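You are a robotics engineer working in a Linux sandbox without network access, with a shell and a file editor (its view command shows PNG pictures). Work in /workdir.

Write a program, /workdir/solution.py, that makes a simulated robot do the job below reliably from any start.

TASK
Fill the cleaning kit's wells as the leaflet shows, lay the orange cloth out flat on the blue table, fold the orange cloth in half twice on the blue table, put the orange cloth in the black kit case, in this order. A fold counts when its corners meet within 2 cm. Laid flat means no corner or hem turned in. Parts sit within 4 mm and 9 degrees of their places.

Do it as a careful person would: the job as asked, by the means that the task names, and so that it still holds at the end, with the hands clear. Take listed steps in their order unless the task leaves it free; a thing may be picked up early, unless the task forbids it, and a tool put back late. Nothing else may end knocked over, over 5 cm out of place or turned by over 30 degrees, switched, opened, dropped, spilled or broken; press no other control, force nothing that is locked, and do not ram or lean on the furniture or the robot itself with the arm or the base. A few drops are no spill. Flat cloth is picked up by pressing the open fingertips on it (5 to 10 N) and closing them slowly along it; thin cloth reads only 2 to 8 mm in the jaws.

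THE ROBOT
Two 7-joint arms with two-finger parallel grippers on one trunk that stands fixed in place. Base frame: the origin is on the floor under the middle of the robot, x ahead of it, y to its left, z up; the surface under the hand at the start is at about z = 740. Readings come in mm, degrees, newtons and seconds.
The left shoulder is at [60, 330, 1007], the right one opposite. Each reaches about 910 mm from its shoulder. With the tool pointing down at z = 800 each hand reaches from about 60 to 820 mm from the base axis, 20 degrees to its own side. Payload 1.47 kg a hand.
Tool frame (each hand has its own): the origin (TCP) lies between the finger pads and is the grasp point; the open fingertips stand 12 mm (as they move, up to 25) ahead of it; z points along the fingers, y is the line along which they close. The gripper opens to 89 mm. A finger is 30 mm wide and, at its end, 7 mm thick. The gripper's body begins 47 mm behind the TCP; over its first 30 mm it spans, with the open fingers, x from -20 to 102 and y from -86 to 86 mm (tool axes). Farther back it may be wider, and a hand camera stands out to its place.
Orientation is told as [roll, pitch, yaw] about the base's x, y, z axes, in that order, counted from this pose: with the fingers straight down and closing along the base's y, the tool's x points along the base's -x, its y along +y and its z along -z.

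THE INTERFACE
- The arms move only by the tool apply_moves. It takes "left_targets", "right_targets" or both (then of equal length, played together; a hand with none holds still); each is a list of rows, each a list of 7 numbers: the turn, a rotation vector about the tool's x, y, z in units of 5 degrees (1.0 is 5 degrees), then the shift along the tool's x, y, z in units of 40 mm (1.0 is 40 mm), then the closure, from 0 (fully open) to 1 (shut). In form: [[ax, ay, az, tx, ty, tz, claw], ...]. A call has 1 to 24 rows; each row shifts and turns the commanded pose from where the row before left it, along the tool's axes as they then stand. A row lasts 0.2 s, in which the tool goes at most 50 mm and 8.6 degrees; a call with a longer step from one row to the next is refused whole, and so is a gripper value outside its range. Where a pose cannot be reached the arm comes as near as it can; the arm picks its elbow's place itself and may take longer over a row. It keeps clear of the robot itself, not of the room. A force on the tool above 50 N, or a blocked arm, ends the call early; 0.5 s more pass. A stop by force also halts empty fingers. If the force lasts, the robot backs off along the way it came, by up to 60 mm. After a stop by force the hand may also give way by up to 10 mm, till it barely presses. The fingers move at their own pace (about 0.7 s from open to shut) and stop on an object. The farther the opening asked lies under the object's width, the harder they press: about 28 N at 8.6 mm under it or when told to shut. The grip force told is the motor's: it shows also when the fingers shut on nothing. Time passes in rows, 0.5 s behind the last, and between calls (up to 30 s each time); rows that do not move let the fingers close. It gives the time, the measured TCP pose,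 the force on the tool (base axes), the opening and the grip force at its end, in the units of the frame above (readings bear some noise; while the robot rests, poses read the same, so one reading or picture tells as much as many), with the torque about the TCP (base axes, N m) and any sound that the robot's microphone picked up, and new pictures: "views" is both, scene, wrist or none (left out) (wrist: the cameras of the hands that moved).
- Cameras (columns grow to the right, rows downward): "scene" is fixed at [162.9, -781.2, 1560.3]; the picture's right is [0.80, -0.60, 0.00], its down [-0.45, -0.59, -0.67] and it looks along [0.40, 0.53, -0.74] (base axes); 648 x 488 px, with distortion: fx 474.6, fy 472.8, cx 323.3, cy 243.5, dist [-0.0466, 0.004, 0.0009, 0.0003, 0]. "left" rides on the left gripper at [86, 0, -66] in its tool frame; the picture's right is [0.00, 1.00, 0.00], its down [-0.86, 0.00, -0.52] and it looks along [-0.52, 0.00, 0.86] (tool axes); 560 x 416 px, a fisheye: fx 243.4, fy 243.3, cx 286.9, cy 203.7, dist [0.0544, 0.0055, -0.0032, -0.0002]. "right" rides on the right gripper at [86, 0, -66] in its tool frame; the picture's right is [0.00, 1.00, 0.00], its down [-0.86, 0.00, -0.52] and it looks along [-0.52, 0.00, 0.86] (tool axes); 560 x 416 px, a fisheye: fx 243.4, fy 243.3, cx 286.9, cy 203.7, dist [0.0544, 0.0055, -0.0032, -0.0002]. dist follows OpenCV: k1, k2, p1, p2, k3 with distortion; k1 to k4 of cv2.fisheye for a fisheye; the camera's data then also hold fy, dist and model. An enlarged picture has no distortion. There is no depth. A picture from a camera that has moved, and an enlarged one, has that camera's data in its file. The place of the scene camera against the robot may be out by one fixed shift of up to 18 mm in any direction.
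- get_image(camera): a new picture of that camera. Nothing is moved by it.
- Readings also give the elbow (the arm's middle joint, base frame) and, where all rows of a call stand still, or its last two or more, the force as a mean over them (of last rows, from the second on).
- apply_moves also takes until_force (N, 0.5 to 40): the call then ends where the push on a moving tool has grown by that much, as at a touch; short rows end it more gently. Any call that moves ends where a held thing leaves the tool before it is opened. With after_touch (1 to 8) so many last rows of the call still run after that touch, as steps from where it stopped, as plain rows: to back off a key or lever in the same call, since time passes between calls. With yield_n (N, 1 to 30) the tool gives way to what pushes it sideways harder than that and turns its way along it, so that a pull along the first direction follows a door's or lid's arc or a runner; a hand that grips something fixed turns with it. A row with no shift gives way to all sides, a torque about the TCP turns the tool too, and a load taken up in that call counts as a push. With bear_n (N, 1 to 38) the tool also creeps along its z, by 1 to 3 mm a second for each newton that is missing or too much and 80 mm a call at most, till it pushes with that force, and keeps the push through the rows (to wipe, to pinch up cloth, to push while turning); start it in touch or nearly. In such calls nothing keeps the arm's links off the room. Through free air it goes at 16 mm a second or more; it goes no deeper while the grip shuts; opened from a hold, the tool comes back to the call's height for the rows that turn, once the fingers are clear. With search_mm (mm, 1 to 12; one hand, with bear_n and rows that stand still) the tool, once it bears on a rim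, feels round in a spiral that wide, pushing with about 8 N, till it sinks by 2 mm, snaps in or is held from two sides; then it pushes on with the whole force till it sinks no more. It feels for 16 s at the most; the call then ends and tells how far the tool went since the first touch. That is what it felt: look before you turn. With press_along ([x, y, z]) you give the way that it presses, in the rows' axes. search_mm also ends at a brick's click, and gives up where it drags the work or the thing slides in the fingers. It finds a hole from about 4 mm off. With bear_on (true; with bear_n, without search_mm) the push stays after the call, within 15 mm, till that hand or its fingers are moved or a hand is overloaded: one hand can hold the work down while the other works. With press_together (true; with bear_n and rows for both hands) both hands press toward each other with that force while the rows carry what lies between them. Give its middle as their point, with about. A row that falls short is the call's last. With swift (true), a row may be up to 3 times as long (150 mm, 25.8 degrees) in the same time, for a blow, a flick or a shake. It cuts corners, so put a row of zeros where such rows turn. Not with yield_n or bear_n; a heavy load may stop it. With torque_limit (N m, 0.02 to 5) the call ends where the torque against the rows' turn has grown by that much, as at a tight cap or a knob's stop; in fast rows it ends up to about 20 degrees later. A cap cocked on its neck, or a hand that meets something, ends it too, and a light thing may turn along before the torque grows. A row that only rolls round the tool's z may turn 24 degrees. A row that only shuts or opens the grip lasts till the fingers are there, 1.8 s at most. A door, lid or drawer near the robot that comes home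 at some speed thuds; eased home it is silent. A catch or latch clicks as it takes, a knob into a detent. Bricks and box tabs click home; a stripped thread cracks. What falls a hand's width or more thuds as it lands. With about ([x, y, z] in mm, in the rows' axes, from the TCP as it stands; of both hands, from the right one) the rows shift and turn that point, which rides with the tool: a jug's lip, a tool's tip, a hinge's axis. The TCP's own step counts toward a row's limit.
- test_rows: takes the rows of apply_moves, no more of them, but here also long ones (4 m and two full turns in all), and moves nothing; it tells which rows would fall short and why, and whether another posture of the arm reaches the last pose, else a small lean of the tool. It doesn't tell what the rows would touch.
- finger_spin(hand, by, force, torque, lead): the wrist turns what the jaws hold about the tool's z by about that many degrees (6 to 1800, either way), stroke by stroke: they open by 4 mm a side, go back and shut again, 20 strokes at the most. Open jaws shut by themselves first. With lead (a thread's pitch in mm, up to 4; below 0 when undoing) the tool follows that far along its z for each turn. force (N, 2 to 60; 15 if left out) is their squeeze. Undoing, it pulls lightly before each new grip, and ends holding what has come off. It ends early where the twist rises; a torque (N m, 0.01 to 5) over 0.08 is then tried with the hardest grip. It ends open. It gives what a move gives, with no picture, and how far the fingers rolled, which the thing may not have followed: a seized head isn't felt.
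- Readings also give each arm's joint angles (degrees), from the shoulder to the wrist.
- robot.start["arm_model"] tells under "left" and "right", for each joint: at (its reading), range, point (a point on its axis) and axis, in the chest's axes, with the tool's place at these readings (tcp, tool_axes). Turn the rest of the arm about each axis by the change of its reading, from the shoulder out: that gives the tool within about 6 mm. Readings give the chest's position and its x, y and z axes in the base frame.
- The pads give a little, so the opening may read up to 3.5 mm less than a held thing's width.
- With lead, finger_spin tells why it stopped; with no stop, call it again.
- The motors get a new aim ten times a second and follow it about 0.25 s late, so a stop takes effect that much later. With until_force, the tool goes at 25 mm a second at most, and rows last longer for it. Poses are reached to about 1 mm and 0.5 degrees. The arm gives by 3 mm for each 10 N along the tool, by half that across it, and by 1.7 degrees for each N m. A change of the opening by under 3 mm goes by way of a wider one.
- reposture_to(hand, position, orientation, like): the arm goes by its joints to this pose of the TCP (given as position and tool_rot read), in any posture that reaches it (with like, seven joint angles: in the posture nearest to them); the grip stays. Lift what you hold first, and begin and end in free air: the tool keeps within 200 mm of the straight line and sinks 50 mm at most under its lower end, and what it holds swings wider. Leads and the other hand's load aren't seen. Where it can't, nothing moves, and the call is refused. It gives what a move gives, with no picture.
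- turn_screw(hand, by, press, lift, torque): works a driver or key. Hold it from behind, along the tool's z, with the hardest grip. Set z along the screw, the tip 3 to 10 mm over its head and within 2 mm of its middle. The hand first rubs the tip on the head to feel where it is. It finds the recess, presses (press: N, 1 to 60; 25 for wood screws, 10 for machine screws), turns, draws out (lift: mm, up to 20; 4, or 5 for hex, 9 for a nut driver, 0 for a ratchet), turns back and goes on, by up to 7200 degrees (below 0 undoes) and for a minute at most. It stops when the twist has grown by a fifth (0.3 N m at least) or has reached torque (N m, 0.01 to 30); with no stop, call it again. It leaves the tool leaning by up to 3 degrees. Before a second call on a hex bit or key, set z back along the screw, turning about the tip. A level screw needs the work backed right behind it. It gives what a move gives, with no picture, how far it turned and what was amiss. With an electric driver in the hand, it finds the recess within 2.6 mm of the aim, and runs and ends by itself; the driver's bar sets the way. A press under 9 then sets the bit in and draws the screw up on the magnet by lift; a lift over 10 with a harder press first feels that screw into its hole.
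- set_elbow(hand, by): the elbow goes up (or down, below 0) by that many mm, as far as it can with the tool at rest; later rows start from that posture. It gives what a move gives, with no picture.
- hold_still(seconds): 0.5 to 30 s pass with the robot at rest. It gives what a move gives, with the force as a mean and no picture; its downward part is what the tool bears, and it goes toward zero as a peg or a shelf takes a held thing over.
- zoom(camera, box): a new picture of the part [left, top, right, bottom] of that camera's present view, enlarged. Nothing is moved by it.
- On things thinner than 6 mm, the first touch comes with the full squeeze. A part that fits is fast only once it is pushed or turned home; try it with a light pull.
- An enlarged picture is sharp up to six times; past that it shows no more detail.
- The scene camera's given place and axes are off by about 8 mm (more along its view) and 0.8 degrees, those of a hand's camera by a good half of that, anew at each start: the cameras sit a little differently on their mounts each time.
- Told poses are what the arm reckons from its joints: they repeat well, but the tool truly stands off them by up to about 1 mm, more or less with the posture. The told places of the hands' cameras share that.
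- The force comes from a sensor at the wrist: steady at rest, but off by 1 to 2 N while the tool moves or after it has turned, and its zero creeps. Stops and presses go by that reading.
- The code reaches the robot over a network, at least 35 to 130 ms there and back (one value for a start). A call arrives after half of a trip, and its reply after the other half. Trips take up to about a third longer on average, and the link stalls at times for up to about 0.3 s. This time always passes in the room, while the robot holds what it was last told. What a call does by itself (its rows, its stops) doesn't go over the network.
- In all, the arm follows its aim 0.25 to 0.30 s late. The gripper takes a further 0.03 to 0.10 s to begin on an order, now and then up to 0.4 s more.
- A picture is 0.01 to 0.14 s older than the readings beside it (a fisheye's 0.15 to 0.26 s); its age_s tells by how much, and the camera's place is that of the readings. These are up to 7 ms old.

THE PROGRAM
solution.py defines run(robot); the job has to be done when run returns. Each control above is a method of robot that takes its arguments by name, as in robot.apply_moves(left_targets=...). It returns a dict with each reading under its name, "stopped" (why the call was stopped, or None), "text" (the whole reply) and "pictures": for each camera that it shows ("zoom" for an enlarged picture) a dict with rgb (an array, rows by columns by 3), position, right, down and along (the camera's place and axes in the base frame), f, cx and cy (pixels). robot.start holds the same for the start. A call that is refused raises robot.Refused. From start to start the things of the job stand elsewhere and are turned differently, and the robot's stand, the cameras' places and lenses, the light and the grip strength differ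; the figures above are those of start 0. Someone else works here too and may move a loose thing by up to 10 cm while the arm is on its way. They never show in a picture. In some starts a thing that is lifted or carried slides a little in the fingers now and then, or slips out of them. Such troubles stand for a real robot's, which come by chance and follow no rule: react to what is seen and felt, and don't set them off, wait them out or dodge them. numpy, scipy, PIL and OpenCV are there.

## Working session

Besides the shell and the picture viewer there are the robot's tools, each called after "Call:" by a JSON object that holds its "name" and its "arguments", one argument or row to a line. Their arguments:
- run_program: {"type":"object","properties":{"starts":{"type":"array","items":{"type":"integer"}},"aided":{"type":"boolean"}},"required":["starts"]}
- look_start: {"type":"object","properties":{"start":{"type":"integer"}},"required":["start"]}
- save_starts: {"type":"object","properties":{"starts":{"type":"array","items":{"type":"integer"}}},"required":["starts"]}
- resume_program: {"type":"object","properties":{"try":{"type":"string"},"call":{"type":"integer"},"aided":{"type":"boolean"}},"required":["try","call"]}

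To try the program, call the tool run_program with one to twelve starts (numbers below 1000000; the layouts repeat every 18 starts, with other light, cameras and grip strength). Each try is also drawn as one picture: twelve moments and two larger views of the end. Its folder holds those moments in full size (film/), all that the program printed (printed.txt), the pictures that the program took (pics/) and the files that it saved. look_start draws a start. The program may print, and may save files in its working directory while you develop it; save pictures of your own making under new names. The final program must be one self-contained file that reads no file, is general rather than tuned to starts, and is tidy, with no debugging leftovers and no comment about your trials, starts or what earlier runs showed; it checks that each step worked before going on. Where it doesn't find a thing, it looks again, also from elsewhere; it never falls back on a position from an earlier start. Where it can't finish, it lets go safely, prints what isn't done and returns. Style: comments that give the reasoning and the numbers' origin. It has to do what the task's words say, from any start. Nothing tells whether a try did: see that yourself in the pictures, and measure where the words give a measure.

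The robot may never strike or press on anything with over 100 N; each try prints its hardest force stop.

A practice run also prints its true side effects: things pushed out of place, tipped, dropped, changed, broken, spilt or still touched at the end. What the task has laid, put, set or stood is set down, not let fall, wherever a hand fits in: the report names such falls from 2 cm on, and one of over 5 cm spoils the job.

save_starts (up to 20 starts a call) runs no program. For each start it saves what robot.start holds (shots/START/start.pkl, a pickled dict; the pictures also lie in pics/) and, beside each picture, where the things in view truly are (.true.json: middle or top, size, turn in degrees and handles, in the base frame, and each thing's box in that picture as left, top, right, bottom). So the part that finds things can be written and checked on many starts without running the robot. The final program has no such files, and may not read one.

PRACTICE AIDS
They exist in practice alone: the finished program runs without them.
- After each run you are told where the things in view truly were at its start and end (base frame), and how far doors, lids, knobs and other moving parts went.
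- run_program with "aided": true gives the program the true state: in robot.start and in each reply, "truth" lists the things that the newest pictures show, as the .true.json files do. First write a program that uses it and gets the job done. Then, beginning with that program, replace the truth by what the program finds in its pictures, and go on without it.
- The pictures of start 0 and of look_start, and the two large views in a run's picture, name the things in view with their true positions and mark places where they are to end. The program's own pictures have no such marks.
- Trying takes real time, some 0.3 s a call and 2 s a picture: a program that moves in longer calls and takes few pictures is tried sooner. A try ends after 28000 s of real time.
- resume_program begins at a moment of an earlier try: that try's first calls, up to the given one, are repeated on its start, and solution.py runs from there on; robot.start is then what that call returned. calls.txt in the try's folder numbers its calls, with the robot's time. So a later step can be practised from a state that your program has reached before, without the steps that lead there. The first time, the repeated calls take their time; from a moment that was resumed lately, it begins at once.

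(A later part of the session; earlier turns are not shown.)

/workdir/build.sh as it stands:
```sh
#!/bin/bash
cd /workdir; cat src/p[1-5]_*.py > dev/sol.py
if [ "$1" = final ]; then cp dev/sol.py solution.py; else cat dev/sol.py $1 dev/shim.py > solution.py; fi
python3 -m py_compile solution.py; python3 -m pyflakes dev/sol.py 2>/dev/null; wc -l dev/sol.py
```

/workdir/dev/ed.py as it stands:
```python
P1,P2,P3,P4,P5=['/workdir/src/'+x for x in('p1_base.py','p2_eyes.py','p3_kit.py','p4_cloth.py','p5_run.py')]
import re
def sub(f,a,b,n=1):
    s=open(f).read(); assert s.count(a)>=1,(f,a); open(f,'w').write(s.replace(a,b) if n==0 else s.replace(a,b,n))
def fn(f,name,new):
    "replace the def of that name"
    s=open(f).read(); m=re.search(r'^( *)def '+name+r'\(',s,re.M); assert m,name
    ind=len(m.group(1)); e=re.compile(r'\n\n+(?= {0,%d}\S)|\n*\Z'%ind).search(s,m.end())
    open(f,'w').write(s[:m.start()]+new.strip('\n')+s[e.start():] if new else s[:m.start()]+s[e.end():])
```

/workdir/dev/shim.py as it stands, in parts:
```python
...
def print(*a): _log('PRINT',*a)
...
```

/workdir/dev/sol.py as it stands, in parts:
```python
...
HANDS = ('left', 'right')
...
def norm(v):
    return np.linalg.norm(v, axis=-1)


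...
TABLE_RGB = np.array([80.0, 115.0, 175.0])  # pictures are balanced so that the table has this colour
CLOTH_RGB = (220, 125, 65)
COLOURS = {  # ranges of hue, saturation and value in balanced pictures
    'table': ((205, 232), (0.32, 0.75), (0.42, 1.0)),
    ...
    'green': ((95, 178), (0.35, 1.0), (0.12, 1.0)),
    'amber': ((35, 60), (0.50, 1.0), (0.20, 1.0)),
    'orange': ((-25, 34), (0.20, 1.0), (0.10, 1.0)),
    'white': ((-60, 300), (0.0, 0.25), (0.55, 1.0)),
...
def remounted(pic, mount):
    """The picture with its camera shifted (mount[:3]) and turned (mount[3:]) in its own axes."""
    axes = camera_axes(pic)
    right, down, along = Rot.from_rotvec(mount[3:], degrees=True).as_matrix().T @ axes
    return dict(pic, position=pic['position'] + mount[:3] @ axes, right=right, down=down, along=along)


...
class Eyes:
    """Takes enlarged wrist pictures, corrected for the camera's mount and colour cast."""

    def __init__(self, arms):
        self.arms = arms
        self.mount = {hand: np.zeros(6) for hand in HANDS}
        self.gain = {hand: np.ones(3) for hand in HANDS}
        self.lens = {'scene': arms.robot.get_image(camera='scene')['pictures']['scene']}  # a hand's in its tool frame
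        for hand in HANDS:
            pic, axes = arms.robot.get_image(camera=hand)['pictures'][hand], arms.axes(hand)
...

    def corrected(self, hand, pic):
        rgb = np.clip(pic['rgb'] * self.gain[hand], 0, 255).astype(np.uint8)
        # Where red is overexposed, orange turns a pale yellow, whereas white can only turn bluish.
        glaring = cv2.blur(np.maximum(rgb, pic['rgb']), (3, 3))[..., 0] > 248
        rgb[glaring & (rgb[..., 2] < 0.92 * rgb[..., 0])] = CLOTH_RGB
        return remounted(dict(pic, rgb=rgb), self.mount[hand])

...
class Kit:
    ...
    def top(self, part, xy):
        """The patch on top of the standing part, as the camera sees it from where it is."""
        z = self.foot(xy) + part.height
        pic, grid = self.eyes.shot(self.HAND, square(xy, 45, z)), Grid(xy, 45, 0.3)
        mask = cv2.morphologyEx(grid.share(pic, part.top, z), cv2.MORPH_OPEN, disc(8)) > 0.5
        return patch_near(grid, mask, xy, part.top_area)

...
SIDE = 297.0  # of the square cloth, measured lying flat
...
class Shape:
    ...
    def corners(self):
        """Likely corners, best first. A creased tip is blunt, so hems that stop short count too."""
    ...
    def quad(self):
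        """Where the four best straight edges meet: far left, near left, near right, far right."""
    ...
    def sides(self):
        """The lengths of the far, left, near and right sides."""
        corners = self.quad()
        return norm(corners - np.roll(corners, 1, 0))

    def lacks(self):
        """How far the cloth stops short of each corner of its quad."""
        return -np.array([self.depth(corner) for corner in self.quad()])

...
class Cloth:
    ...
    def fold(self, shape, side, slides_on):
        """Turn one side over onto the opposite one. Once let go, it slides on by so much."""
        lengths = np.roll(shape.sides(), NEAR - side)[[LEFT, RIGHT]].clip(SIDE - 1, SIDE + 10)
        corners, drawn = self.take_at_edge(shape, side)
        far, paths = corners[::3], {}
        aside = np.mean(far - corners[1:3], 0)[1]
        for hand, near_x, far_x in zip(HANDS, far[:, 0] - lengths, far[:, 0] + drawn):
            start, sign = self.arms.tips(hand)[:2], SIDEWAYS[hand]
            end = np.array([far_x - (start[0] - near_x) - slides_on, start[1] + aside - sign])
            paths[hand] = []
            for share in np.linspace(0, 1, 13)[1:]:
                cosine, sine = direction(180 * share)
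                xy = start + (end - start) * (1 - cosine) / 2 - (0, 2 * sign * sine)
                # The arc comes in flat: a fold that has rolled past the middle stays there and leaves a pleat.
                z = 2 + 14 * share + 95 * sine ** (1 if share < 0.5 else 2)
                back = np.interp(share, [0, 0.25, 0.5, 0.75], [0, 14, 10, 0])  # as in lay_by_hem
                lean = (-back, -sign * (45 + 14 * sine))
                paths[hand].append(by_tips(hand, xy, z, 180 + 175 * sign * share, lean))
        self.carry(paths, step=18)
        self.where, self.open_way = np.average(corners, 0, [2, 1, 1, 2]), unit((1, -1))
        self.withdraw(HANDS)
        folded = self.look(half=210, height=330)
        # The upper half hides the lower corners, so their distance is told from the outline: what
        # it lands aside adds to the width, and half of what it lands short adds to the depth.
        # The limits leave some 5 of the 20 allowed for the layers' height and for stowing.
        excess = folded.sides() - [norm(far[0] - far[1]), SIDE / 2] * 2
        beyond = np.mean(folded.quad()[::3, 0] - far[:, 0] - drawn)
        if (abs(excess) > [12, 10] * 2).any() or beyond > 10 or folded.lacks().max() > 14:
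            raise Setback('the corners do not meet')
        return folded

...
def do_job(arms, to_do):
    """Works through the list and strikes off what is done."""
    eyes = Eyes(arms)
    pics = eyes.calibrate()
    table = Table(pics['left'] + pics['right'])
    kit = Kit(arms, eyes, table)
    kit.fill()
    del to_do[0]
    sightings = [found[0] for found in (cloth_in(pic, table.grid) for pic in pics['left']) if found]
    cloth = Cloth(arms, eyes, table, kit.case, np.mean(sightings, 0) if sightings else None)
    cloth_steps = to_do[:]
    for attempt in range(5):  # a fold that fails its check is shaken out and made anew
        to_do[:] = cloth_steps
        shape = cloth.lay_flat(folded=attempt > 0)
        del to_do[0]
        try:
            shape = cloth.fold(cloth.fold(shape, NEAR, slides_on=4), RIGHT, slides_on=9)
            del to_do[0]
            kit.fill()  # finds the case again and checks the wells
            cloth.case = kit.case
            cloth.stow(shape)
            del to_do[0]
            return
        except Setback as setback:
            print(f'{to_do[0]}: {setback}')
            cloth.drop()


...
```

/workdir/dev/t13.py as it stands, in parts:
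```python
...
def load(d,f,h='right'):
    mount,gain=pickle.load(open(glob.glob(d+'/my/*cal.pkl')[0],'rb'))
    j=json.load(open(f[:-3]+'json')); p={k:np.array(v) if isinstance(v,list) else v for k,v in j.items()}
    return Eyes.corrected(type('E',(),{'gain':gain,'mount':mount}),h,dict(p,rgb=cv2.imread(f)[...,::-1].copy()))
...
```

```bash
cd /workdir/dev && cat > _e.py <<'E'
from ed import *
fn(P2,'corrected','''
    def corrected(self, hand, pic):
        rgb = np.clip(pic['rgb'] * self.gain[hand], 0, 255).astype(np.uint8)
        return remounted(dict(pic, rgb=rgb), self.mount[hand])
''')
sub(P2,"CLOTH_RGB = (220, 125, 65)\n","")
sub(P2,"'orange': ((-25, 34), (0.20, 1.0), (0.10, 1.0)),","'orange': ((-25, 60), (0.20, 1.0), (0.10, 1.0)),  # overexposed, it turns a pale yellow")
sub(P2,"'amber': ((35, 60),","'amber': ((39.5, 66),")
sub(P4,'''        aside = np.mean(far - corners[1:3], 0)[1]
        for hand, near_x, far_x in zip(HANDS, far[:, 0] - lengths, far[:, 0] + drawn):
''','''        width = norm(far[0] - far[1])
        # Fitted to measured folds: a corner that draws nothing along has slipped in the jaws instead,
        # and a draw on one side swings the far hem toward that side.
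        aside = np.mean(far - corners[1:3], 0)[1] + 180 * (drawn[1] - drawn[0]) / width - slides_on[1]
        for hand, near_x, far_x in zip(HANDS, far[:, 0] - lengths, far[:, 0] + 0.7 * drawn.mean()):
''')
sub(P4,"- slides_on, start[1] + aside - sign])","- slides_on[0], start[1] + aside - sign])")
sub(P4,"(1 if share < 0.5 else 2)","(1 if share < 0.5 else 1.5)")
sub(P4,'''        excess = folded.sides() - [norm(far[0] - far[1]), SIDE / 2] * 2
        beyond = np.mean(folded.quad()[::3, 0] - far[:, 0] - drawn)
        if (abs(excess) > [12, 10] * 2).any() or beyond > 10 or folded.lacks().max() > 14:
''','''        excess = folded.sides() - [width, SIDE / 2] * 2
        beyond = np.max(folded.quad()[::3, 0] - far[:, 0] - drawn)
        standing = max(np.percentile(folded.height[norm(folded.xy - corner).argsort()[:60]], 90)
                       for corner in folded.quad()[::3])
        if max(excess.max() - 8, -excess.min() - 12, beyond - 9, folded.lacks().max() - 12, standing - 16) > 0:
''')
sub(P5,"slides_on=4","slides_on=(1, 0)"); sub(P5,"slides_on=9","slides_on=(3, 3)")
E
python3 _e.py; cd ..; ./build.sh; cat > dev/t19.py <<'E'
from t18 import *
D=pickle.load(open('/workdir/dev/folds.pkl','rb')); j=lambda v:','.join('%3d'%round(x) for x in np.ravel(v)); n={}
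for step in('fold_once','fold_again'):
 for d,L in D.items():
  if sys.argv[1:] and d[14:17] not in sys.argv: continue
  for name,on,a,b,drawn in L:
    if on!=step: continue
    o=np.argsort(a.K[:,0]); top,bot=o[:2],o[2:]; top=top[np.argsort(-a.K[top,1])]; bot=bot[np.argsort(-a.K[bot,1])]
    M=norm(b.K[top]-b.K[bot]).max() if on=='fold_once' else norm(b.K[:,None]-b.K).max()
    far=a.quad()[::3]; ex=b.sides()-[norm(far[0]-far[1]),SIDE/2]*2; be=b.quad()[::3,0]-far[:,0]-drawn
    st=[np.percentile(b.height[norm(b.xy-c).argsort()[:60]],90) for c in b.quad()[::3]]
    bad=max(ex.max()-8,-ex.min()-12,be.max()-9,b.lacks().max()-12,max(st)-16); n[step]=n.get(step,0)+1
    if bad>-1 or M>(11 if on=='fold_once' else 17): print(on[-4:],name.ljust(8),'%2.0f'%M,'BAD' if bad>0 else '   ','ex',j(ex),'be',j(be),'lack',j(b.lacks()),'st',j(st))
print(n)
E
cd dev; python3 t19.py
```

```text
1576 dev/sol.py
once 046/17   12     ex   4,  0, -1, -1 be   0,  1 lack   2,  4,  2,  2 st   9,  3
once 047/186  13     ex   4,  0,  2, -1 be   2, -2 lack   6,  3,  3,  1 st   9, 10
once 048/183  14     ex  -2, -2, -2,  0 be   1,  0 lack   4,  3,  4,  1 st  14, 11
once 048/188   6 BAD ex   2, -2,  2,  1 be   8,  1 lack   5,  3,  1,  2 st  16, 13
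once 048/191  26 BAD ex  -2, -1,  1,  0 be  13, 11 lack  15,  3,  2,  2 st  18,  8
once 048/192   9 BAD ex   0,-47,  2,-49 be -47,-45 lack   1,  5,  3, -1 st   7, 26
once 048/196  15     ex   7,  2,  2, -3 be   1,  7 lack   2,  6,  2, 12 st   9,  4
once 054/202  12     ex   5,  0,  3,  0 be   0,  2 lack   1,  3,  2,  4 st   2,  7
once 054/204  16 BAD ex  10, -1,  3, -1 be  -2,  9 lack   1,  4,  3,  8 st   4,  3
once 054/208  17 BAD ex   6, -2,  0,  1 be  -3,  9 lack   1,  1,  1,  7 st   2,  3
gain 046/12   10 BAD ex  -3, -1,  2, -1 be   0, -1 lack   1,  2,  2,  3 st  17,  6
gain 046/14   14 BAD ex   9, -1,  2,  1 be  -1,  2 lack   1,  3,  3,  7 st   8,  5
gain 046/17   18 BAD ex  13, -2,  1,  0 be   0,  0 lack   1,  2,  1, 11 st   9,  5
gain 046/5    20 BAD ex   2,-12,  2,  0 be  -5,  2 lack   0,  3,  3,  4 st  16, 12
gain 046/8    16     ex   8, -1,  0,  1 be  -1,  3 lack   2,  2,  3, 10 st   7,  5
gain 047/181  21 BAD ex   2,  1,  3,  5 be  13, 15 lack   2,  2,  3,  4 st   9,  7
gain 047/185  10 BAD ex   3,  2,  4,  4 be   1,  1 lack   5,  3,  1,  4 st  22,  3
gain 047/188  14     ex   0, -2,  2,  0 be   1, -1 lack   2,  3,  2,  1 st  15,  5
gain 047/196  18 BAD ex  10,  2,  1,  1 be   6, -2 lack  10,  3,  2,  2 st  14,  6
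gain 047/2    16 BAD ex   1, -1,  2,  2 be   0,  3 lack   1,  3,  3,  2 st  17,  2
gain 048/183  20 BAD ex   3, -9,  3, -7 be   3,  1 lack   3,  2,  3,  3 st  20, 20
gain 048/184  16 BAD ex   5, -1,  5, -4 be   3, -2 lack   4,  5,  3,  2 st  16,  5
gain 048/187  10 BAD ex   1,  1,  3,  1 be   2, -1 lack   9,  4,  2,  3 st  21,  5
gain 048/187  11 BAD ex   2,-13,  4,-13 be   0,  2 lack   3,  4,  2,  3 st  23, 10
gain 048/188  10 BAD ex   0,  2,  7,  1 be   4, -1 lack   1,  5,  4,  4 st  19, 12
gain 048/192  12     ex   6, -3,  2, -2 be   3, -2 lack   8,  2,  1,  2 st  15,  2
gain 048/194  17 BAD ex  10, 22,-139,-101 be -24,-43 lack  16,  4,  0, -1 st  14, 38
gain 048/196  30 BAD ex  12,  0,  0, -7 be   3, -2 lack  12,  2,  4,  3 st  26, 11
gain 054/198   8 BAD ex   0, -1,  2,  1 be  -1, -2 lack   3,  4,  2,  3 st  18,  5
gain 054/200  19     ex   7,  2,  2,  1 be   0,  5 lack   1,  3,  1,  6 st   9,  5
gain 054/202  26 BAD ex   0, -7,  2,-11 be   4, -3 lack   4,  2,  2,  2 st  15, 27
gain 054/202  19     ex   1, -5,  3,  2 be   1, -1 lack   1,  4,  4,  2 st  14,  3
gain 054/203  11 BAD ex   0,  1,  1,  0 be   1,  0 lack   2,  2,  2,  3 st  17,  7
gain 054/204  32 BAD ex   9,  6,  2, -1 be  12, -7 lack  10,  2,  2,  1 st  11,  4
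gain 054/206  16 BAD ex   2,  0,  5,  1 be   1,  0 lack   2,  3,  1,  2 st  16,  7
gain 054/208  25 BAD ex   9, -1,  0,  7 be   2,  2 lack   5,  0,  2,  5 st  14,  4
gain 054/209   9 BAD ex   0,  1,  2,  1 be   2,  2 lack   3,  3,  3,  5 st  17,  7
gain 054/213  11 BAD ex   2,  1,  2,  0 be   4, -2 lack   5,  3,  1,  1 st  20,  2
{'fold_once': 59, 'fold_again': 54}
```

```bash
cd /workdir/dev && cat > _e.py <<'E'
from ed import *
sub(P4,'''        standing = max(np.percentile(folded.height[norm(folded.xy - corner).argsort()[:60]], 90)
                       for corner in folded.quad()[::3])
''','''        standing = np.percentile(folded.height[norm(folded.xy - folded.quad()[3]).argsort()[:60]], 90)
''')
E
python3 _e.py; sed -i 's/max(st)-16/st[1]-16/' t19.py; cd ..; ./build.sh
```

```text
1575 dev/sol.py
```

Call:
{"name": "run_program", "arguments": {
  "starts": [217,219,220,221,222,223,207,226,230,232,233,224],
  "aided": true
}}

```text
start 217: the program ran to its end; ended at 1706 s after 734 calls; force stops 0; side effects: none; picture: runs/057_start217/film.png
truly, at the start (base frame, mm): solvent bottle middle [537.0, -41.0, 784.0], turned 46.0 degrees; swab tube middle [670.0, -228.0, 781.0], turned -96.0 degrees; reel cleaner middle [629.0, -166.0, 776.0], turned -54.0 degrees; orange cloth middle [458.0, 291.0, 760.0], its own corners [[374.0, 351.0, 745.0], [448.0, 292.0, 741.0], [411.0, 231.0, 757.0], [523.0, 401.0, 741.0]], 26% lying open; blue table top [630.0, 50.0, 740.0], turned -90.0 degrees; black kit case top [440.0, -204.0, 744.0], turned -90.0 degrees
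truly, at the end (base frame, mm): solvent bottle middle [503.0, -342.0, 787.0], turned 46.0 degrees; swab tube middle [442.0, -342.0, 785.0], turned -21.0 degrees; reel cleaner middle [380.0, -343.0, 780.0], turned -90.0 degrees; orange cloth middle [433.0, -204.0, 753.0], its own corners [[369.0, -133.0, 745.0], [365.0, -137.0, 747.0], [364.0, -137.0, 745.0], [377.0, -130.0, 746.0]], 24% lying open; blue table top [630.0, 50.0, 740.0], turned -90.0 degrees; black kit case top [440.0, -204.0, 744.0], turned -90.0 degrees; black kit case middle [440.0, -240.0, 755.0], turned -90.0 degrees

start 219: the program ran to its end; ended at 672 s after 305 calls; force stops 0; side effects: none; picture: runs/057_start219/film.png
truly, at the start (base frame, mm): solvent bottle middle [631.0, -355.0, 784.0], turned 75.0 degrees; swab tube middle [706.0, -317.0, 781.0], turned -6.0 degrees; reel cleaner middle [725.0, -165.0, 776.0], turned 62.0 degrees; orange cloth middle [508.0, 220.0, 761.0], its own corners [[413.0, 243.0, 752.0], [482.0, 205.0, 743.0], [539.0, 124.0, 784.0], [545.0, 347.0, 741.0]], 28% lying open; blue table top [680.0, 0.0, 740.0], turned -90.0 degrees; black kit case top [490.0, -254.0, 744.0], turned -90.0 degrees; black kit case middle [490.0, -290.0, 755.0], turned -90.0 degrees
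truly, at the end (base frame, mm): solvent bottle middle [552.0, -391.0, 787.0], turned 76.0 degrees; swab tube middle [493.0, -392.0, 785.0], turned 54.0 degrees; reel cleaner middle [431.0, -393.0, 780.0], turned -91.0 degrees; orange cloth middle [481.0, -258.0, 753.0], its own corners [[419.0, -183.0, 748.0], [417.0, -189.0, 755.0], [411.0, -186.0, 746.0], [412.0, -185.0, 747.0]], 26% lying open; blue table top [680.0, 0.0, 740.0], turned -90.0 degrees; black kit case top [490.0, -254.0, 744.0], turned -90.0 degrees; black kit case middle [490.0, -290.0, 755.0], turned -90.0 degrees

start 220: the program ran to its end; ended at 1064 s after 474 calls; force stops 0; side effects: none; picture: runs/057_start220/film.png
truly, at the start (base frame, mm): solvent bottle middle [627.0, 14.0, 784.0], turned 64.0 degrees; swab tube middle [694.0, -134.0, 781.0], turned -88.0 degrees; reel cleaner middle [501.0, -49.0, 776.0], turned -50.0 degrees; orange cloth middle [490.0, 271.0, 760.0], its own corners [[418.0, 324.0, 754.0], [483.0, 266.0, 741.0], [466.0, 242.0, 796.0], [532.0, 374.0, 741.0]], 28% lying open; blue table top [630.0, 50.0, 740.0], turned -90.0 degrees; black kit case top [440.0, -204.0, 744.0], turned -90.0 degrees; black kit case middle [440.0, -240.0, 755.0], turned -90.0 degrees
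truly, at the end (base frame, mm): solvent bottle middle [501.0, -343.0, 787.0], turned 64.0 degrees; swab tube middle [441.0, -342.0, 785.0], turned -133.0 degrees; reel cleaner middle [380.0, -342.0, 780.0], turned -89.0 degrees; orange cloth middle [433.0, -206.0, 752.0], its own corners [[368.0, -128.0, 746.0], [364.0, -132.0, 745.0], [365.0, -142.0, 754.0], [364.0, -138.0, 748.0]], 24% lying open; blue table top [630.0, 50.0, 740.0], turned -90.0 degrees; black kit case top [440.0, -204.0, 744.0], turned -90.0 degrees; black kit case middle [440.0, -240.0, 755.0], turned -90.0 degrees

start 221: the program ran to its end; ended at 677 s after 320 calls; force stops 0; side effects: none; picture: runs/057_start221/film.png
truly, at the start (base frame, mm): solvent bottle middle [693.0, -269.0, 784.0], turned -67.0 degrees; swab tube middle [524.0, -36.0, 781.0], turned 71.0 degrees; reel cleaner middle [626.0, -447.0, 776.0], turned 17.0 degrees; orange cloth middle [603.0, 328.0, 761.0], its own corners [[553.0, 406.0, 751.0], [573.0, 321.0, 742.0], [526.0, 288.0, 741.0], [687.0, 381.0, 741.0]], 22% lying open; blue table top [680.0, 50.0, 740.0], turned -90.0 degrees; black kit case top [490.0, -204.0, 744.0], turned -90.0 degrees
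truly, at the end (base frame, mm): solvent bottle middle [551.0, -343.0, 787.0], turned -7.0 degrees; swab tube middle [492.0, -343.0, 785.0], turned 72.0 degrees; reel cleaner middle [431.0, -343.0, 780.0], turned -90.0 degrees; orange cloth middle [484.0, -202.0, 753.0], its own corners [[412.0, -135.0, 747.0], [420.0, -131.0, 748.0], [410.0, -142.0, 748.0], [411.0, -134.0, 745.0]], 24% lying open; blue table top [680.0, 50.0, 740.0], turned -90.0 degrees; black kit case top [490.0, -204.0, 744.0], turned -90.0 degrees; black kit case middle [490.0, -240.0, 755.0], turned -90.0 degrees

start 222: the program ran to its end; ended at 648 s after 307 calls; force stops 0; side effects: none; picture: runs/057_start222/film.png
truly, at the start (base frame, mm): solvent bottle middle [772.0, -178.0, 784.0], turned -80.0 degrees; swab tube middle [632.0, -241.0, 781.0], turned -50.0 degrees; reel cleaner middle [650.0, -147.0, 776.0], turned -125.0 degrees; orange cloth middle [637.0, 254.0, 761.0], its own corners [[560.0, 306.0, 745.0], [633.0, 255.0, 741.0], [591.0, 197.0, 751.0], [675.0, 352.0, 741.0]], 26% lying open; blue table top [680.0, 50.0, 740.0], turned -90.0 degrees; black kit case top [490.0, -204.0, 744.0], turned -90.0 degrees; black kit case middle [490.0, -240.0, 755.0], turned -90.0 degrees
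truly, at the end (base frame, mm): solvent bottle middle [553.0, -342.0, 787.0], turned 172.0 degrees; swab tube middle [493.0, -343.0, 785.0], turned -79.0 degrees; reel cleaner middle [430.0, -343.0, 780.0], turned 90.0 degrees; orange cloth middle [476.0, -204.0, 751.0], its own corners [[410.0, -136.0, 748.0], [412.0, -140.0, 757.0], [412.0, -128.0, 745.0], [414.0, -128.0, 747.0]], 25% lying open; blue table top [680.0, 50.0, 740.0], turned -90.0 degrees; black kit case top [490.0, -204.0, 744.0], turned -90.0 degrees; black kit case middle [490.0, -240.0, 755.0], turned -90.0 degrees

start 223: the program ran to its end; ended at 2067 s after 901 calls; force stops 0; side effects: kit cloth is still touched; picture: runs/057_start223/film.png
truly, at the start (base frame, mm): solvent bottle middle [596.0, -453.0, 784.0], turned -128.0 degrees; swab tube middle [600.0, -164.0, 781.0], turned -80.0 degrees; reel cleaner middle [660.0, -323.0, 776.0], turned -153.0 degrees; orange cloth middle [560.0, 223.0, 760.0], its own corners [[465.0, 248.0, 745.0], [535.0, 204.0, 743.0], [538.0, 180.0, 763.0], [597.0, 333.0, 741.0]], 28% lying open; blue table top [630.0, 0.0, 740.0], turned -90.0 degrees; black kit case top [440.0, -254.0, 744.0], turned -90.0 degrees; black kit case middle [440.0, -290.0, 755.0], turned -90.0 degrees
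truly, at the end (base frame, mm): solvent bottle middle [501.0, -393.0, 787.0], turned -158.0 degrees; swab tube middle [442.0, -392.0, 785.0], turned -80.0 degrees; reel cleaner middle [381.0, -392.0, 780.0], turned 90.0 degrees; orange cloth middle [437.0, -248.0, 753.0], its own corners [[372.0, -175.0, 748.0], [367.0, -183.0, 748.0], [364.0, -185.0, 748.0], [368.0, -177.0, 748.0]], 24% lying open; blue table top [630.0, 0.0, 740.0], turned -90.0 degrees; black kit case top [440.0, -254.0, 744.0], turned -90.0 degrees; black kit case middle [440.0, -290.0, 755.0], turned -90.0 degrees; leaflet middle [827.0, -327.0, 873.0], turned -97.0 degrees

start 207: the program ran to its end; ended at 622 s after 281 calls; force stops 0; side effects: none; picture: runs/057_start207/film.png
truly, at the start (base frame, mm): solvent bottle middle [554.0, -192.0, 784.0], turned -25.0 degrees; swab tube middle [607.0, -64.0, 781.0], turned 113.0 degrees; reel cleaner middle [578.0, 102.0, 776.0], turned 12.0 degrees; orange cloth middle [485.0, 337.0, 759.0], its own corners [[421.0, 406.0, 751.0], [480.0, 346.0, 741.0], [425.0, 300.0, 745.0], [563.0, 425.0, 741.0]], 27% lying open; blue table top [580.0, 150.0, 740.0], turned -90.0 degrees; black kit case top [390.0, -104.0, 744.0], turned -90.0 degrees; black kit case middle [390.0, -140.0, 755.0], turned -90.0 degrees; leaflet middle [770.0, -97.0, 873.0], turned -96.0 degrees
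truly, at the end (base frame, mm): solvent bottle middle [453.0, -243.0, 787.0], turned -70.0 degrees; swab tube middle [392.0, -243.0, 785.0], turned 38.0 degrees; reel cleaner middle [330.0, -243.0, 780.0], turned -91.0 degrees; orange cloth middle [379.0, -103.0, 751.0], its own corners [[318.0, -30.0, 748.0], [314.0, -35.0, 752.0], [315.0, -27.0, 745.0], [318.0, -25.0, 746.0]], 25% lying open; blue table top [580.0, 150.0, 740.0], turned -90.0 degrees; black kit case top [390.0, -104.0, 744.0], turned -90.0 degrees; black kit case middle [390.0, -140.0, 755.0], turned -90.0 degrees

start 226: the program ran to its end; ended at 601 s after 275 calls; force stops 0; side effects: none; picture: runs/057_start226/film.png
truly, at the start (base frame, mm): solvent bottle middle [618.0, -241.0, 784.0], turned 92.0 degrees; swab tube middle [560.0, -54.0, 781.0], turned 76.0 degrees; reel cleaner middle [547.0, -149.0, 776.0], turned -161.0 degrees; orange cloth middle [464.0, 318.0, 763.0], its own corners [[417.0, 395.0, 748.0], [450.0, 317.0, 741.0], [405.0, 286.0, 741.0], [549.0, 385.0, 741.0]], 24% lying open; blue table top [580.0, 150.0, 740.0], turned -90.0 degrees; black kit case top [390.0, -104.0, 744.0], turned -90.0 degrees
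truly, at the end (base frame, mm): solvent bottle middle [453.0, -241.0, 787.0], turned 137.0 degrees; swab tube middle [393.0, -243.0, 785.0], turned 47.0 degrees; reel cleaner middle [330.0, -242.0, 780.0], turned 90.0 degrees; orange cloth middle [379.0, -105.0, 752.0], its own corners [[320.0, -28.0, 746.0], [321.0, -31.0, 748.0], [317.0, -36.0, 749.0], [318.0, -32.0, 745.0]], 24% lying open; blue table top [580.0, 150.0, 740.0], turned -90.0 degrees; black kit case top [390.0, -104.0, 744.0], turned -90.0 degrees; black kit case middle [390.0, -140.0, 755.0], turned -90.0 degrees

start 230: the program ran to its end; ended at 510 s after 246 calls; force stops 0; side effects: none; picture: runs/057_start230/film.png
truly, at the start (base frame, mm): solvent bottle middle [671.0, -225.0, 784.0], turned 81.0 degrees; swab tube middle [745.0, -282.0, 781.0], turned 89.0 degrees; reel cleaner middle [709.0, -59.0, 776.0], turned 85.0 degrees; orange cloth middle [613.0, 299.0, 757.0], its own corners [[537.0, 364.0, 743.0], [599.0, 293.0, 741.0], [645.0, 152.0, 741.0], [683.0, 409.0, 741.0]], 36% lying open; blue table top [680.0, 50.0, 740.0], turned -90.0 degrees; black kit case top [490.0, -204.0, 744.0], turned -90.0 degrees; black kit case middle [490.0, -240.0, 755.0], turned -90.0 degrees; leaflet middle [898.0, -236.0, 873.0], turned -91.0 degrees
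truly, at the end (base frame, mm): solvent bottle middle [551.0, -342.0, 787.0], turned 81.0 degrees; swab tube middle [491.0, -341.0, 785.0], turned 12.0 degrees; reel cleaner middle [431.0, -341.0, 780.0], turned -90.0 degrees; orange cloth middle [475.0, -209.0, 751.0], its own corners [[415.0, -131.0, 746.0], [425.0, -130.0, 747.0], [415.0, -137.0, 749.0], [414.0, -132.0, 745.0]], 25% lying open; blue table top [680.0, 50.0, 740.0], turned -90.0 degrees; black kit case top [490.0, -203.0, 744.0], turned -90.0 degrees; black kit case middle [490.0, -240.0, 755.0], turned -90.0 degrees

start 232: the program ran to its end; ended at 691 s after 322 calls; force stops 0; side effects: none; picture: runs/057_start232/film.png
truly, at the start (base frame, mm): solvent bottle middle [683.0, -159.0, 784.0], turned 16.0 degrees; swab tube middle [627.0, -227.0, 781.0], turned 78.0 degrees; reel cleaner middle [620.0, -50.0, 776.0], turned 174.0 degrees; orange cloth middle [487.0, 211.0, 762.0], its own corners [[408.0, 274.0, 751.0], [480.0, 207.0, 741.0], [445.0, 175.0, 771.0], [528.0, 314.0, 741.0]], 27% lying open; blue table top [630.0, 0.0, 740.0], turned -90.0 degrees; black kit case top [440.0, -254.0, 744.0], turned -90.0 degrees; black kit case middle [440.0, -290.0, 755.0], turned -90.0 degrees
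truly, at the end (base frame, mm): solvent bottle middle [502.0, -393.0, 787.0], turned 91.0 degrees; swab tube middle [443.0, -393.0, 785.0], turned 78.0 degrees; reel cleaner middle [379.0, -393.0, 780.0], turned 90.0 degrees; orange cloth middle [436.0, -255.0, 750.0], its own corners [[370.0, -185.0, 747.0], [369.0, -184.0, 745.0], [360.0, -193.0, 750.0], [366.0, -183.0, 748.0]], 25% lying open; blue table top [630.0, 0.0, 740.0], turned -90.0 degrees; black kit case top [440.0, -254.0, 744.0], turned -90.0 degrees; black kit case middle [440.0, -290.0, 755.0], turned -90.0 degrees

start 233: the program ran to its end; ended at 1496 s after 645 calls; force stops 0; side effects: none; picture: runs/057_start233/film.png
truly, at the start (base frame, mm): solvent bottle middle [636.0, -43.0, 784.0], turned 52.0 degrees; swab tube middle [583.0, -204.0, 781.0], turned 61.0 degrees; reel cleaner middle [641.0, -145.0, 776.0], turned -114.0 degrees; orange cloth middle [522.0, 184.0, 758.0], its own corners [[458.0, 257.0, 741.0], [483.0, 198.0, 741.0], [522.0, 52.0, 741.0], [607.0, 278.0, 741.0]], 34% lying open; blue table top [630.0, 0.0, 740.0], turned -90.0 degrees; black kit case top [440.0, -254.0, 744.0], turned -90.0 degrees; black kit case middle [440.0, -290.0, 755.0], turned -90.0 degrees; leaflet middle [791.0, -152.0, 873.0], turned -94.0 degrees
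truly, at the end (base frame, mm): solvent bottle middle [503.0, -393.0, 787.0], turned 124.0 degrees; swab tube middle [442.0, -392.0, 785.0], turned 15.0 degrees; reel cleaner middle [380.0, -391.0, 780.0], turned 90.0 degrees; orange cloth middle [432.0, -250.0, 751.0], its own corners [[359.0, -181.0, 746.0], [369.0, -181.0, 748.0], [366.0, -182.0, 751.0], [361.0, -177.0, 746.0]], 24% lying open; blue table top [630.0, 0.0, 740.0], turned -90.0 degrees; black kit case top [440.0, -254.0, 744.0], turned -90.0 degrees; black kit case middle [440.0, -290.0, 755.0], turned -90.0 degrees

start 224: the program ran to its end; ended at 688 s after 315 calls; force stops 0; side effects: none; picture: runs/057_start224/film.png
truly, at the start (base frame, mm): solvent bottle middle [619.0, -145.0, 784.0], turned -22.0 degrees; swab tube middle [497.0, 12.0, 781.0], turned 122.0 degrees; reel cleaner middle [627.0, -321.0, 776.0], turned -85.0 degrees; orange cloth middle [477.0, 284.0, 760.0], its own corners [[394.0, 337.0, 751.0], [457.0, 282.0, 741.0], [451.0, 176.0, 742.0], [566.0, 378.0, 741.0]], 30% lying open; blue table top [580.0, 50.0, 740.0], turned -90.0 degrees; black kit case top [390.0, -204.0, 744.0], turned -90.0 degrees; leaflet middle [783.0, -254.0, 873.0], turned -94.0 degrees; black kit case middle [390.0, -240.0, 755.0], turned -90.0 degrees
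truly, at the end (base frame, mm): solvent bottle middle [452.0, -342.0, 787.0], turned -81.0 degrees; swab tube middle [393.0, -341.0, 785.0], turned 123.0 degrees; reel cleaner middle [331.0, -342.0, 780.0], turned -89.0 degrees; orange cloth middle [380.0, -203.0, 752.0], its own corners [[313.0, -132.0, 748.0], [312.0, -137.0, 758.0], [319.0, -124.0, 745.0], [325.0, -124.0, 747.0]], 24% lying open; blue table top [580.0, 50.0, 740.0], turned -90.0 degrees; black kit case top [390.0, -204.0, 744.0], turned -90.0 degrees; black kit case middle [390.0, -240.0, 755.0], turned -90.0 degrees; leaflet middle [783.0, -254.0, 873.0], turned -94.0 degrees
```

```bash
cd /workdir; dev/S2 057 | cut -c1-480; dev/F2 fold_again '057/*' | cut -c1-170 | sed 's/|Flift[^|]*//'; dev/F2 fold_once '057/*' | sed -E 's/ .*\|off/ /; s/ +/ /g' | tr '\n' ';'
```

```text
057/207 622s one@98 .47 hem@114 .88 turn@139 .81 hem@150: 1.02 l2,4,4,0 once@173: again@206 5 stow@246 12 <all done>
057/217 1706s one@98 .51 one@114 .40 one@131 .33 one@147 .49 turn@164 .49 hem@176 .74 turn@202 .68 hem@213: 1.00 l2,4,1,22 smooth@238: 1.00 l2,4,1,23 hem@250: 1.00 l3,2,23,0 smooth@276: 1.00 l2,2,14,0 turn@289 .80 hem@301: 1.01 l0,1,4,2 once@324: <BADFOLD> once@324: one@366 .41 turn@382 .46 hem@394 .55 turn@418 .54 hem@431 .53 one@455 .43 one@471 .29 one@488 .39 one@505 .33 one@522 .36 hem@538 .76 turn@564 .72 hem@576 .99 l-1,4,9,0 smooth@601 .99 l-1,4,9,0 once@614: again@647
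057/219 672s one@97 .54 turn@113 .54 hem@125 .81 turn@149 .76 hem@160: 1.00 l3,2,5,0 once@184: again@217 11 stow@269 11 <all done>
057/220 1064s one@98 .74 hem@114: 1.02 l1,1,6,0 once@138: again@170 8 <BADFOLD> again@170 8 one@213 .40 turn@230 .41 hem@241 .44 hem@265 .56 turn@289 .56 hem@300 .99 l22,5,4,3 smooth@325: 1.00 l15,4,4,1 hem@337: 1.02 l1,4,4,1 once@361: again@394 11 stow@437 16 <all done>
057/221 677s one@98 .27 one@114 .31 one@131 .29 one@148 .42 turn@165 .42 hem@177 .99 l2,6,3,2 once@201: again@242 14 stow@283 15 <all done>
057/222 648s <reel cleaner: r5 (right)SLIP> one@112 .37 turn@128 .37 hem@141 .81 hem@166: 1.00 l2,4,5,3 once@191: again@223 6 stow@271 17 <all done>
057/223 2067s one@99 .49 hem@115 .80 turn@142 .76 hem@154: 1.00 l2,1,4,-1 once@178: again@213 31 <BADFOLD> again@213 31 one@254 .36 one@270 .41 turn@288 .42 turn@299 .41 one@312 .32 one@328 .48 one@345 .34 one@361 .61 hem@379 .97 l4,7,5,1 once@404: again@436 18 <BADFOLD> again@436 18 one@492 .46 one@508 .57 one@525 .31 one@541 .33 one@558 .38 one@574 .34 one@592 .31 one@609 .37 one@626 .25 one@643 .25 one@660 .37 turn@676 .37 one@689 .62 hem@705 .85 turn@731 .67 hem@742 .98 l
057/224 687s one@99 .48 turn@115 .52 hem@128 .80 hem@154 .99 l1,6,9,1 smooth@180 .99 l1,6,4,1 once@192: again@227 12 stow@267 21 <all done>
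057/226 601s one@99 .45 hem@115 .87 hem@141: 1.01 l1,1,1,1 once@167: again@201 7 stow@240 9 <all done>
057/230 510s turn@99 .36 hem@112: 1.00 l1,7,0,0 once@136: again@168 13 stow@209 12 <all done>
057/232 691s one@99 .63 hem@115 .85 hem@140 .90 l0,2,7,0 turn@165 .77 hem@176: 1.00 l1,2,3,0 once@204: again@237 10 stow@288 14 <all done>
057/233 1496s <solvent bottle: r19 (right)SLIP> one@112 .54 hem@128 .80 turn@152 .79 hem@163: 1.00 l0,1,4,1 once@188: again@220 12 <BADFOLD> again@220 12 one@273 .47 turn@290 .48 hem@301 .49 hem@326 .50 one@350 .35 one@366 .42 turn@383 .42 hem@395 .49 hem@420 .49 one@445 .31 turn@461 .33 hem@473 .41 hem@499 .99 l3,7,2,2 once@524: again@557 12 stow@597 10 <all done>
057/207 -14,  0 -12,  1 |N   4,  8   4,  9 |Fclose   0,  0   0,  0 |Frest   0,  0   0, -1 |off  -1,  1   0,  0 [0.0,0.0]
057/217  -4,  1  -8,  2 |N   3, 10  -3,  9 |Fclose   0,  0   0,  0 |Frest  -2, -2  -2, -1 |off  -8,  4   5, 14 [0.0,0.0]
057/219 -13, -6 -15, -1 |N   1, 10   3,  9 |Fclose   0,  0   0,  0 |Frest   0,  0   0,  0 |off  -7, -3  -6, -6 [0.0,0.0]
057/220 -14, -1 -14,  1 |N   7, 10   6, 11 |Fclose  -7, -1  -7, -1 |Frest   1,  0   1,  1 |off  -4, -5  -2, -7 [-7.0,-7.0]
057/220 -11,  0  -9,  0 |N  -2, 14  -1, 15 |Fclose -15,  2 -15,  2 |Frest   0,  0   5, -3 |off   9,  2   4, -1 [-14.0,-14.0]
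057/221 -15, -1 -12,  4 |N   4,  8   4, 10 |Fclose   0,  0   0,  0 |Frest   1,  1   6, -1 |off  -3,  0 -10,-10 [0.0,0.0]
057/222 -15, -4 -12, -3 |N   0, 11   2, 12 |Fclose  -8,  1  -9,  1 |Frest   3,  0   3,  0 |off   2,  3   0,  0 [-8.0,-8.0]
057/223 -11,  0 -10,  2 |N   1, 13  -1, 13 |Fclose -14,  2 -13,  1 |Frest   2,  1   2,  3 |off   1,  0  -3,  3 [-13.0,-13.0]
057/223  -9,  1 -11,  5 |N   2, 12  -5, 12 |Fclose  -4,  0  -4,  0 |Frest   8, -1   8, -1 |off   2,-10  10, -2 [-3.0,-3.0]
057/223  -8,  5 -11, 15 |N   1, 10  -2,  6 |Fclose  -1,  0  -1,  0 |Frest  -2, -2   3, -3 |off  -2,  7   5,  4 [-1.0,-1.0]
057/224 -14, -5 -13, -5 |N  -5, 17  -1, 15 |Fclose  -4,  0  -5, -1 |Frest   0,  0   0,  0 |off   2,  8   4,  5 [-4.0,-4.0]
057/226 -14,  1 -15,  2 |N   4,  7   3,  8 |Fclose   0,  0   0,  0 |Frest   1, -1   0,  0 |off  -5,  0   1, -2 [0.0,0.0]
057/230 -12,  0  -9,  4 |N   2, 11   2, 11 |Fclose   0,  0   0,  0 |Frest   2, -1   3, -3 |off  -5, -1  -6,-11 [0.0,0.0]
057/232 -14, -3 -10,  2 |N   2,  6   1, 11 |Fclose  -1,  0   0, -1 |Frest   0,  0  -1,  0 |off   2,  8  -5,  2 [0.0,0.0]
057/233 -16, -5 -17, -3 |N   4, 10   4, 10 |Fclose  -2, -1  -1, -1 |Frest   4,  1   3,  2 |off  -8, -7  -4, -8 [0.4,-1.5]
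057/233 -14, -4 -17, -3 |N   2, 10   2, 10 |Fclose   0,  0   0,  0 |Frest   2, -1   6, -2 |off  -1, -5  -1,-12 [0.0,0.0]
057/207 -2, 2 2, 2 [0.0,0.0];057/217 2, -3 -10, 3 [-1.0,-1.0];057/217 -1, -5 -10, -3 [0.0,0.0];057/219 -2, 1 1, 0 [0.0,0.0];057/220 -2, 0 1, 0 [0.0,0.0];057/220 0, -4 -3, -2 [0.0,0.0];057/221 -12, 1 2, 4 [0.0,0.0];057/222 0, -1 -1, -3 [0.0,0.0];057/223 -3, 1 -3, 2 [-6.4,-1.6];057/223 -1, -3 -8, -2 [0.0,0.0];057/223 -7, -7 -5, -3 [0.0,0.0];057/224 2, -2 -4, -1 [-3.0,-1.4];057/226 -1, -1 0, -1 [0.0,0.0];057/230 -11, 3 4, 3 [0.0,0.0];057/232 -4, 6 6, 4 [0.0,0.0];057/233 0, -1 0, -1 [0.0,0.0];057/233 -5, -6 2, -2 [-1.1,-14.2];
```

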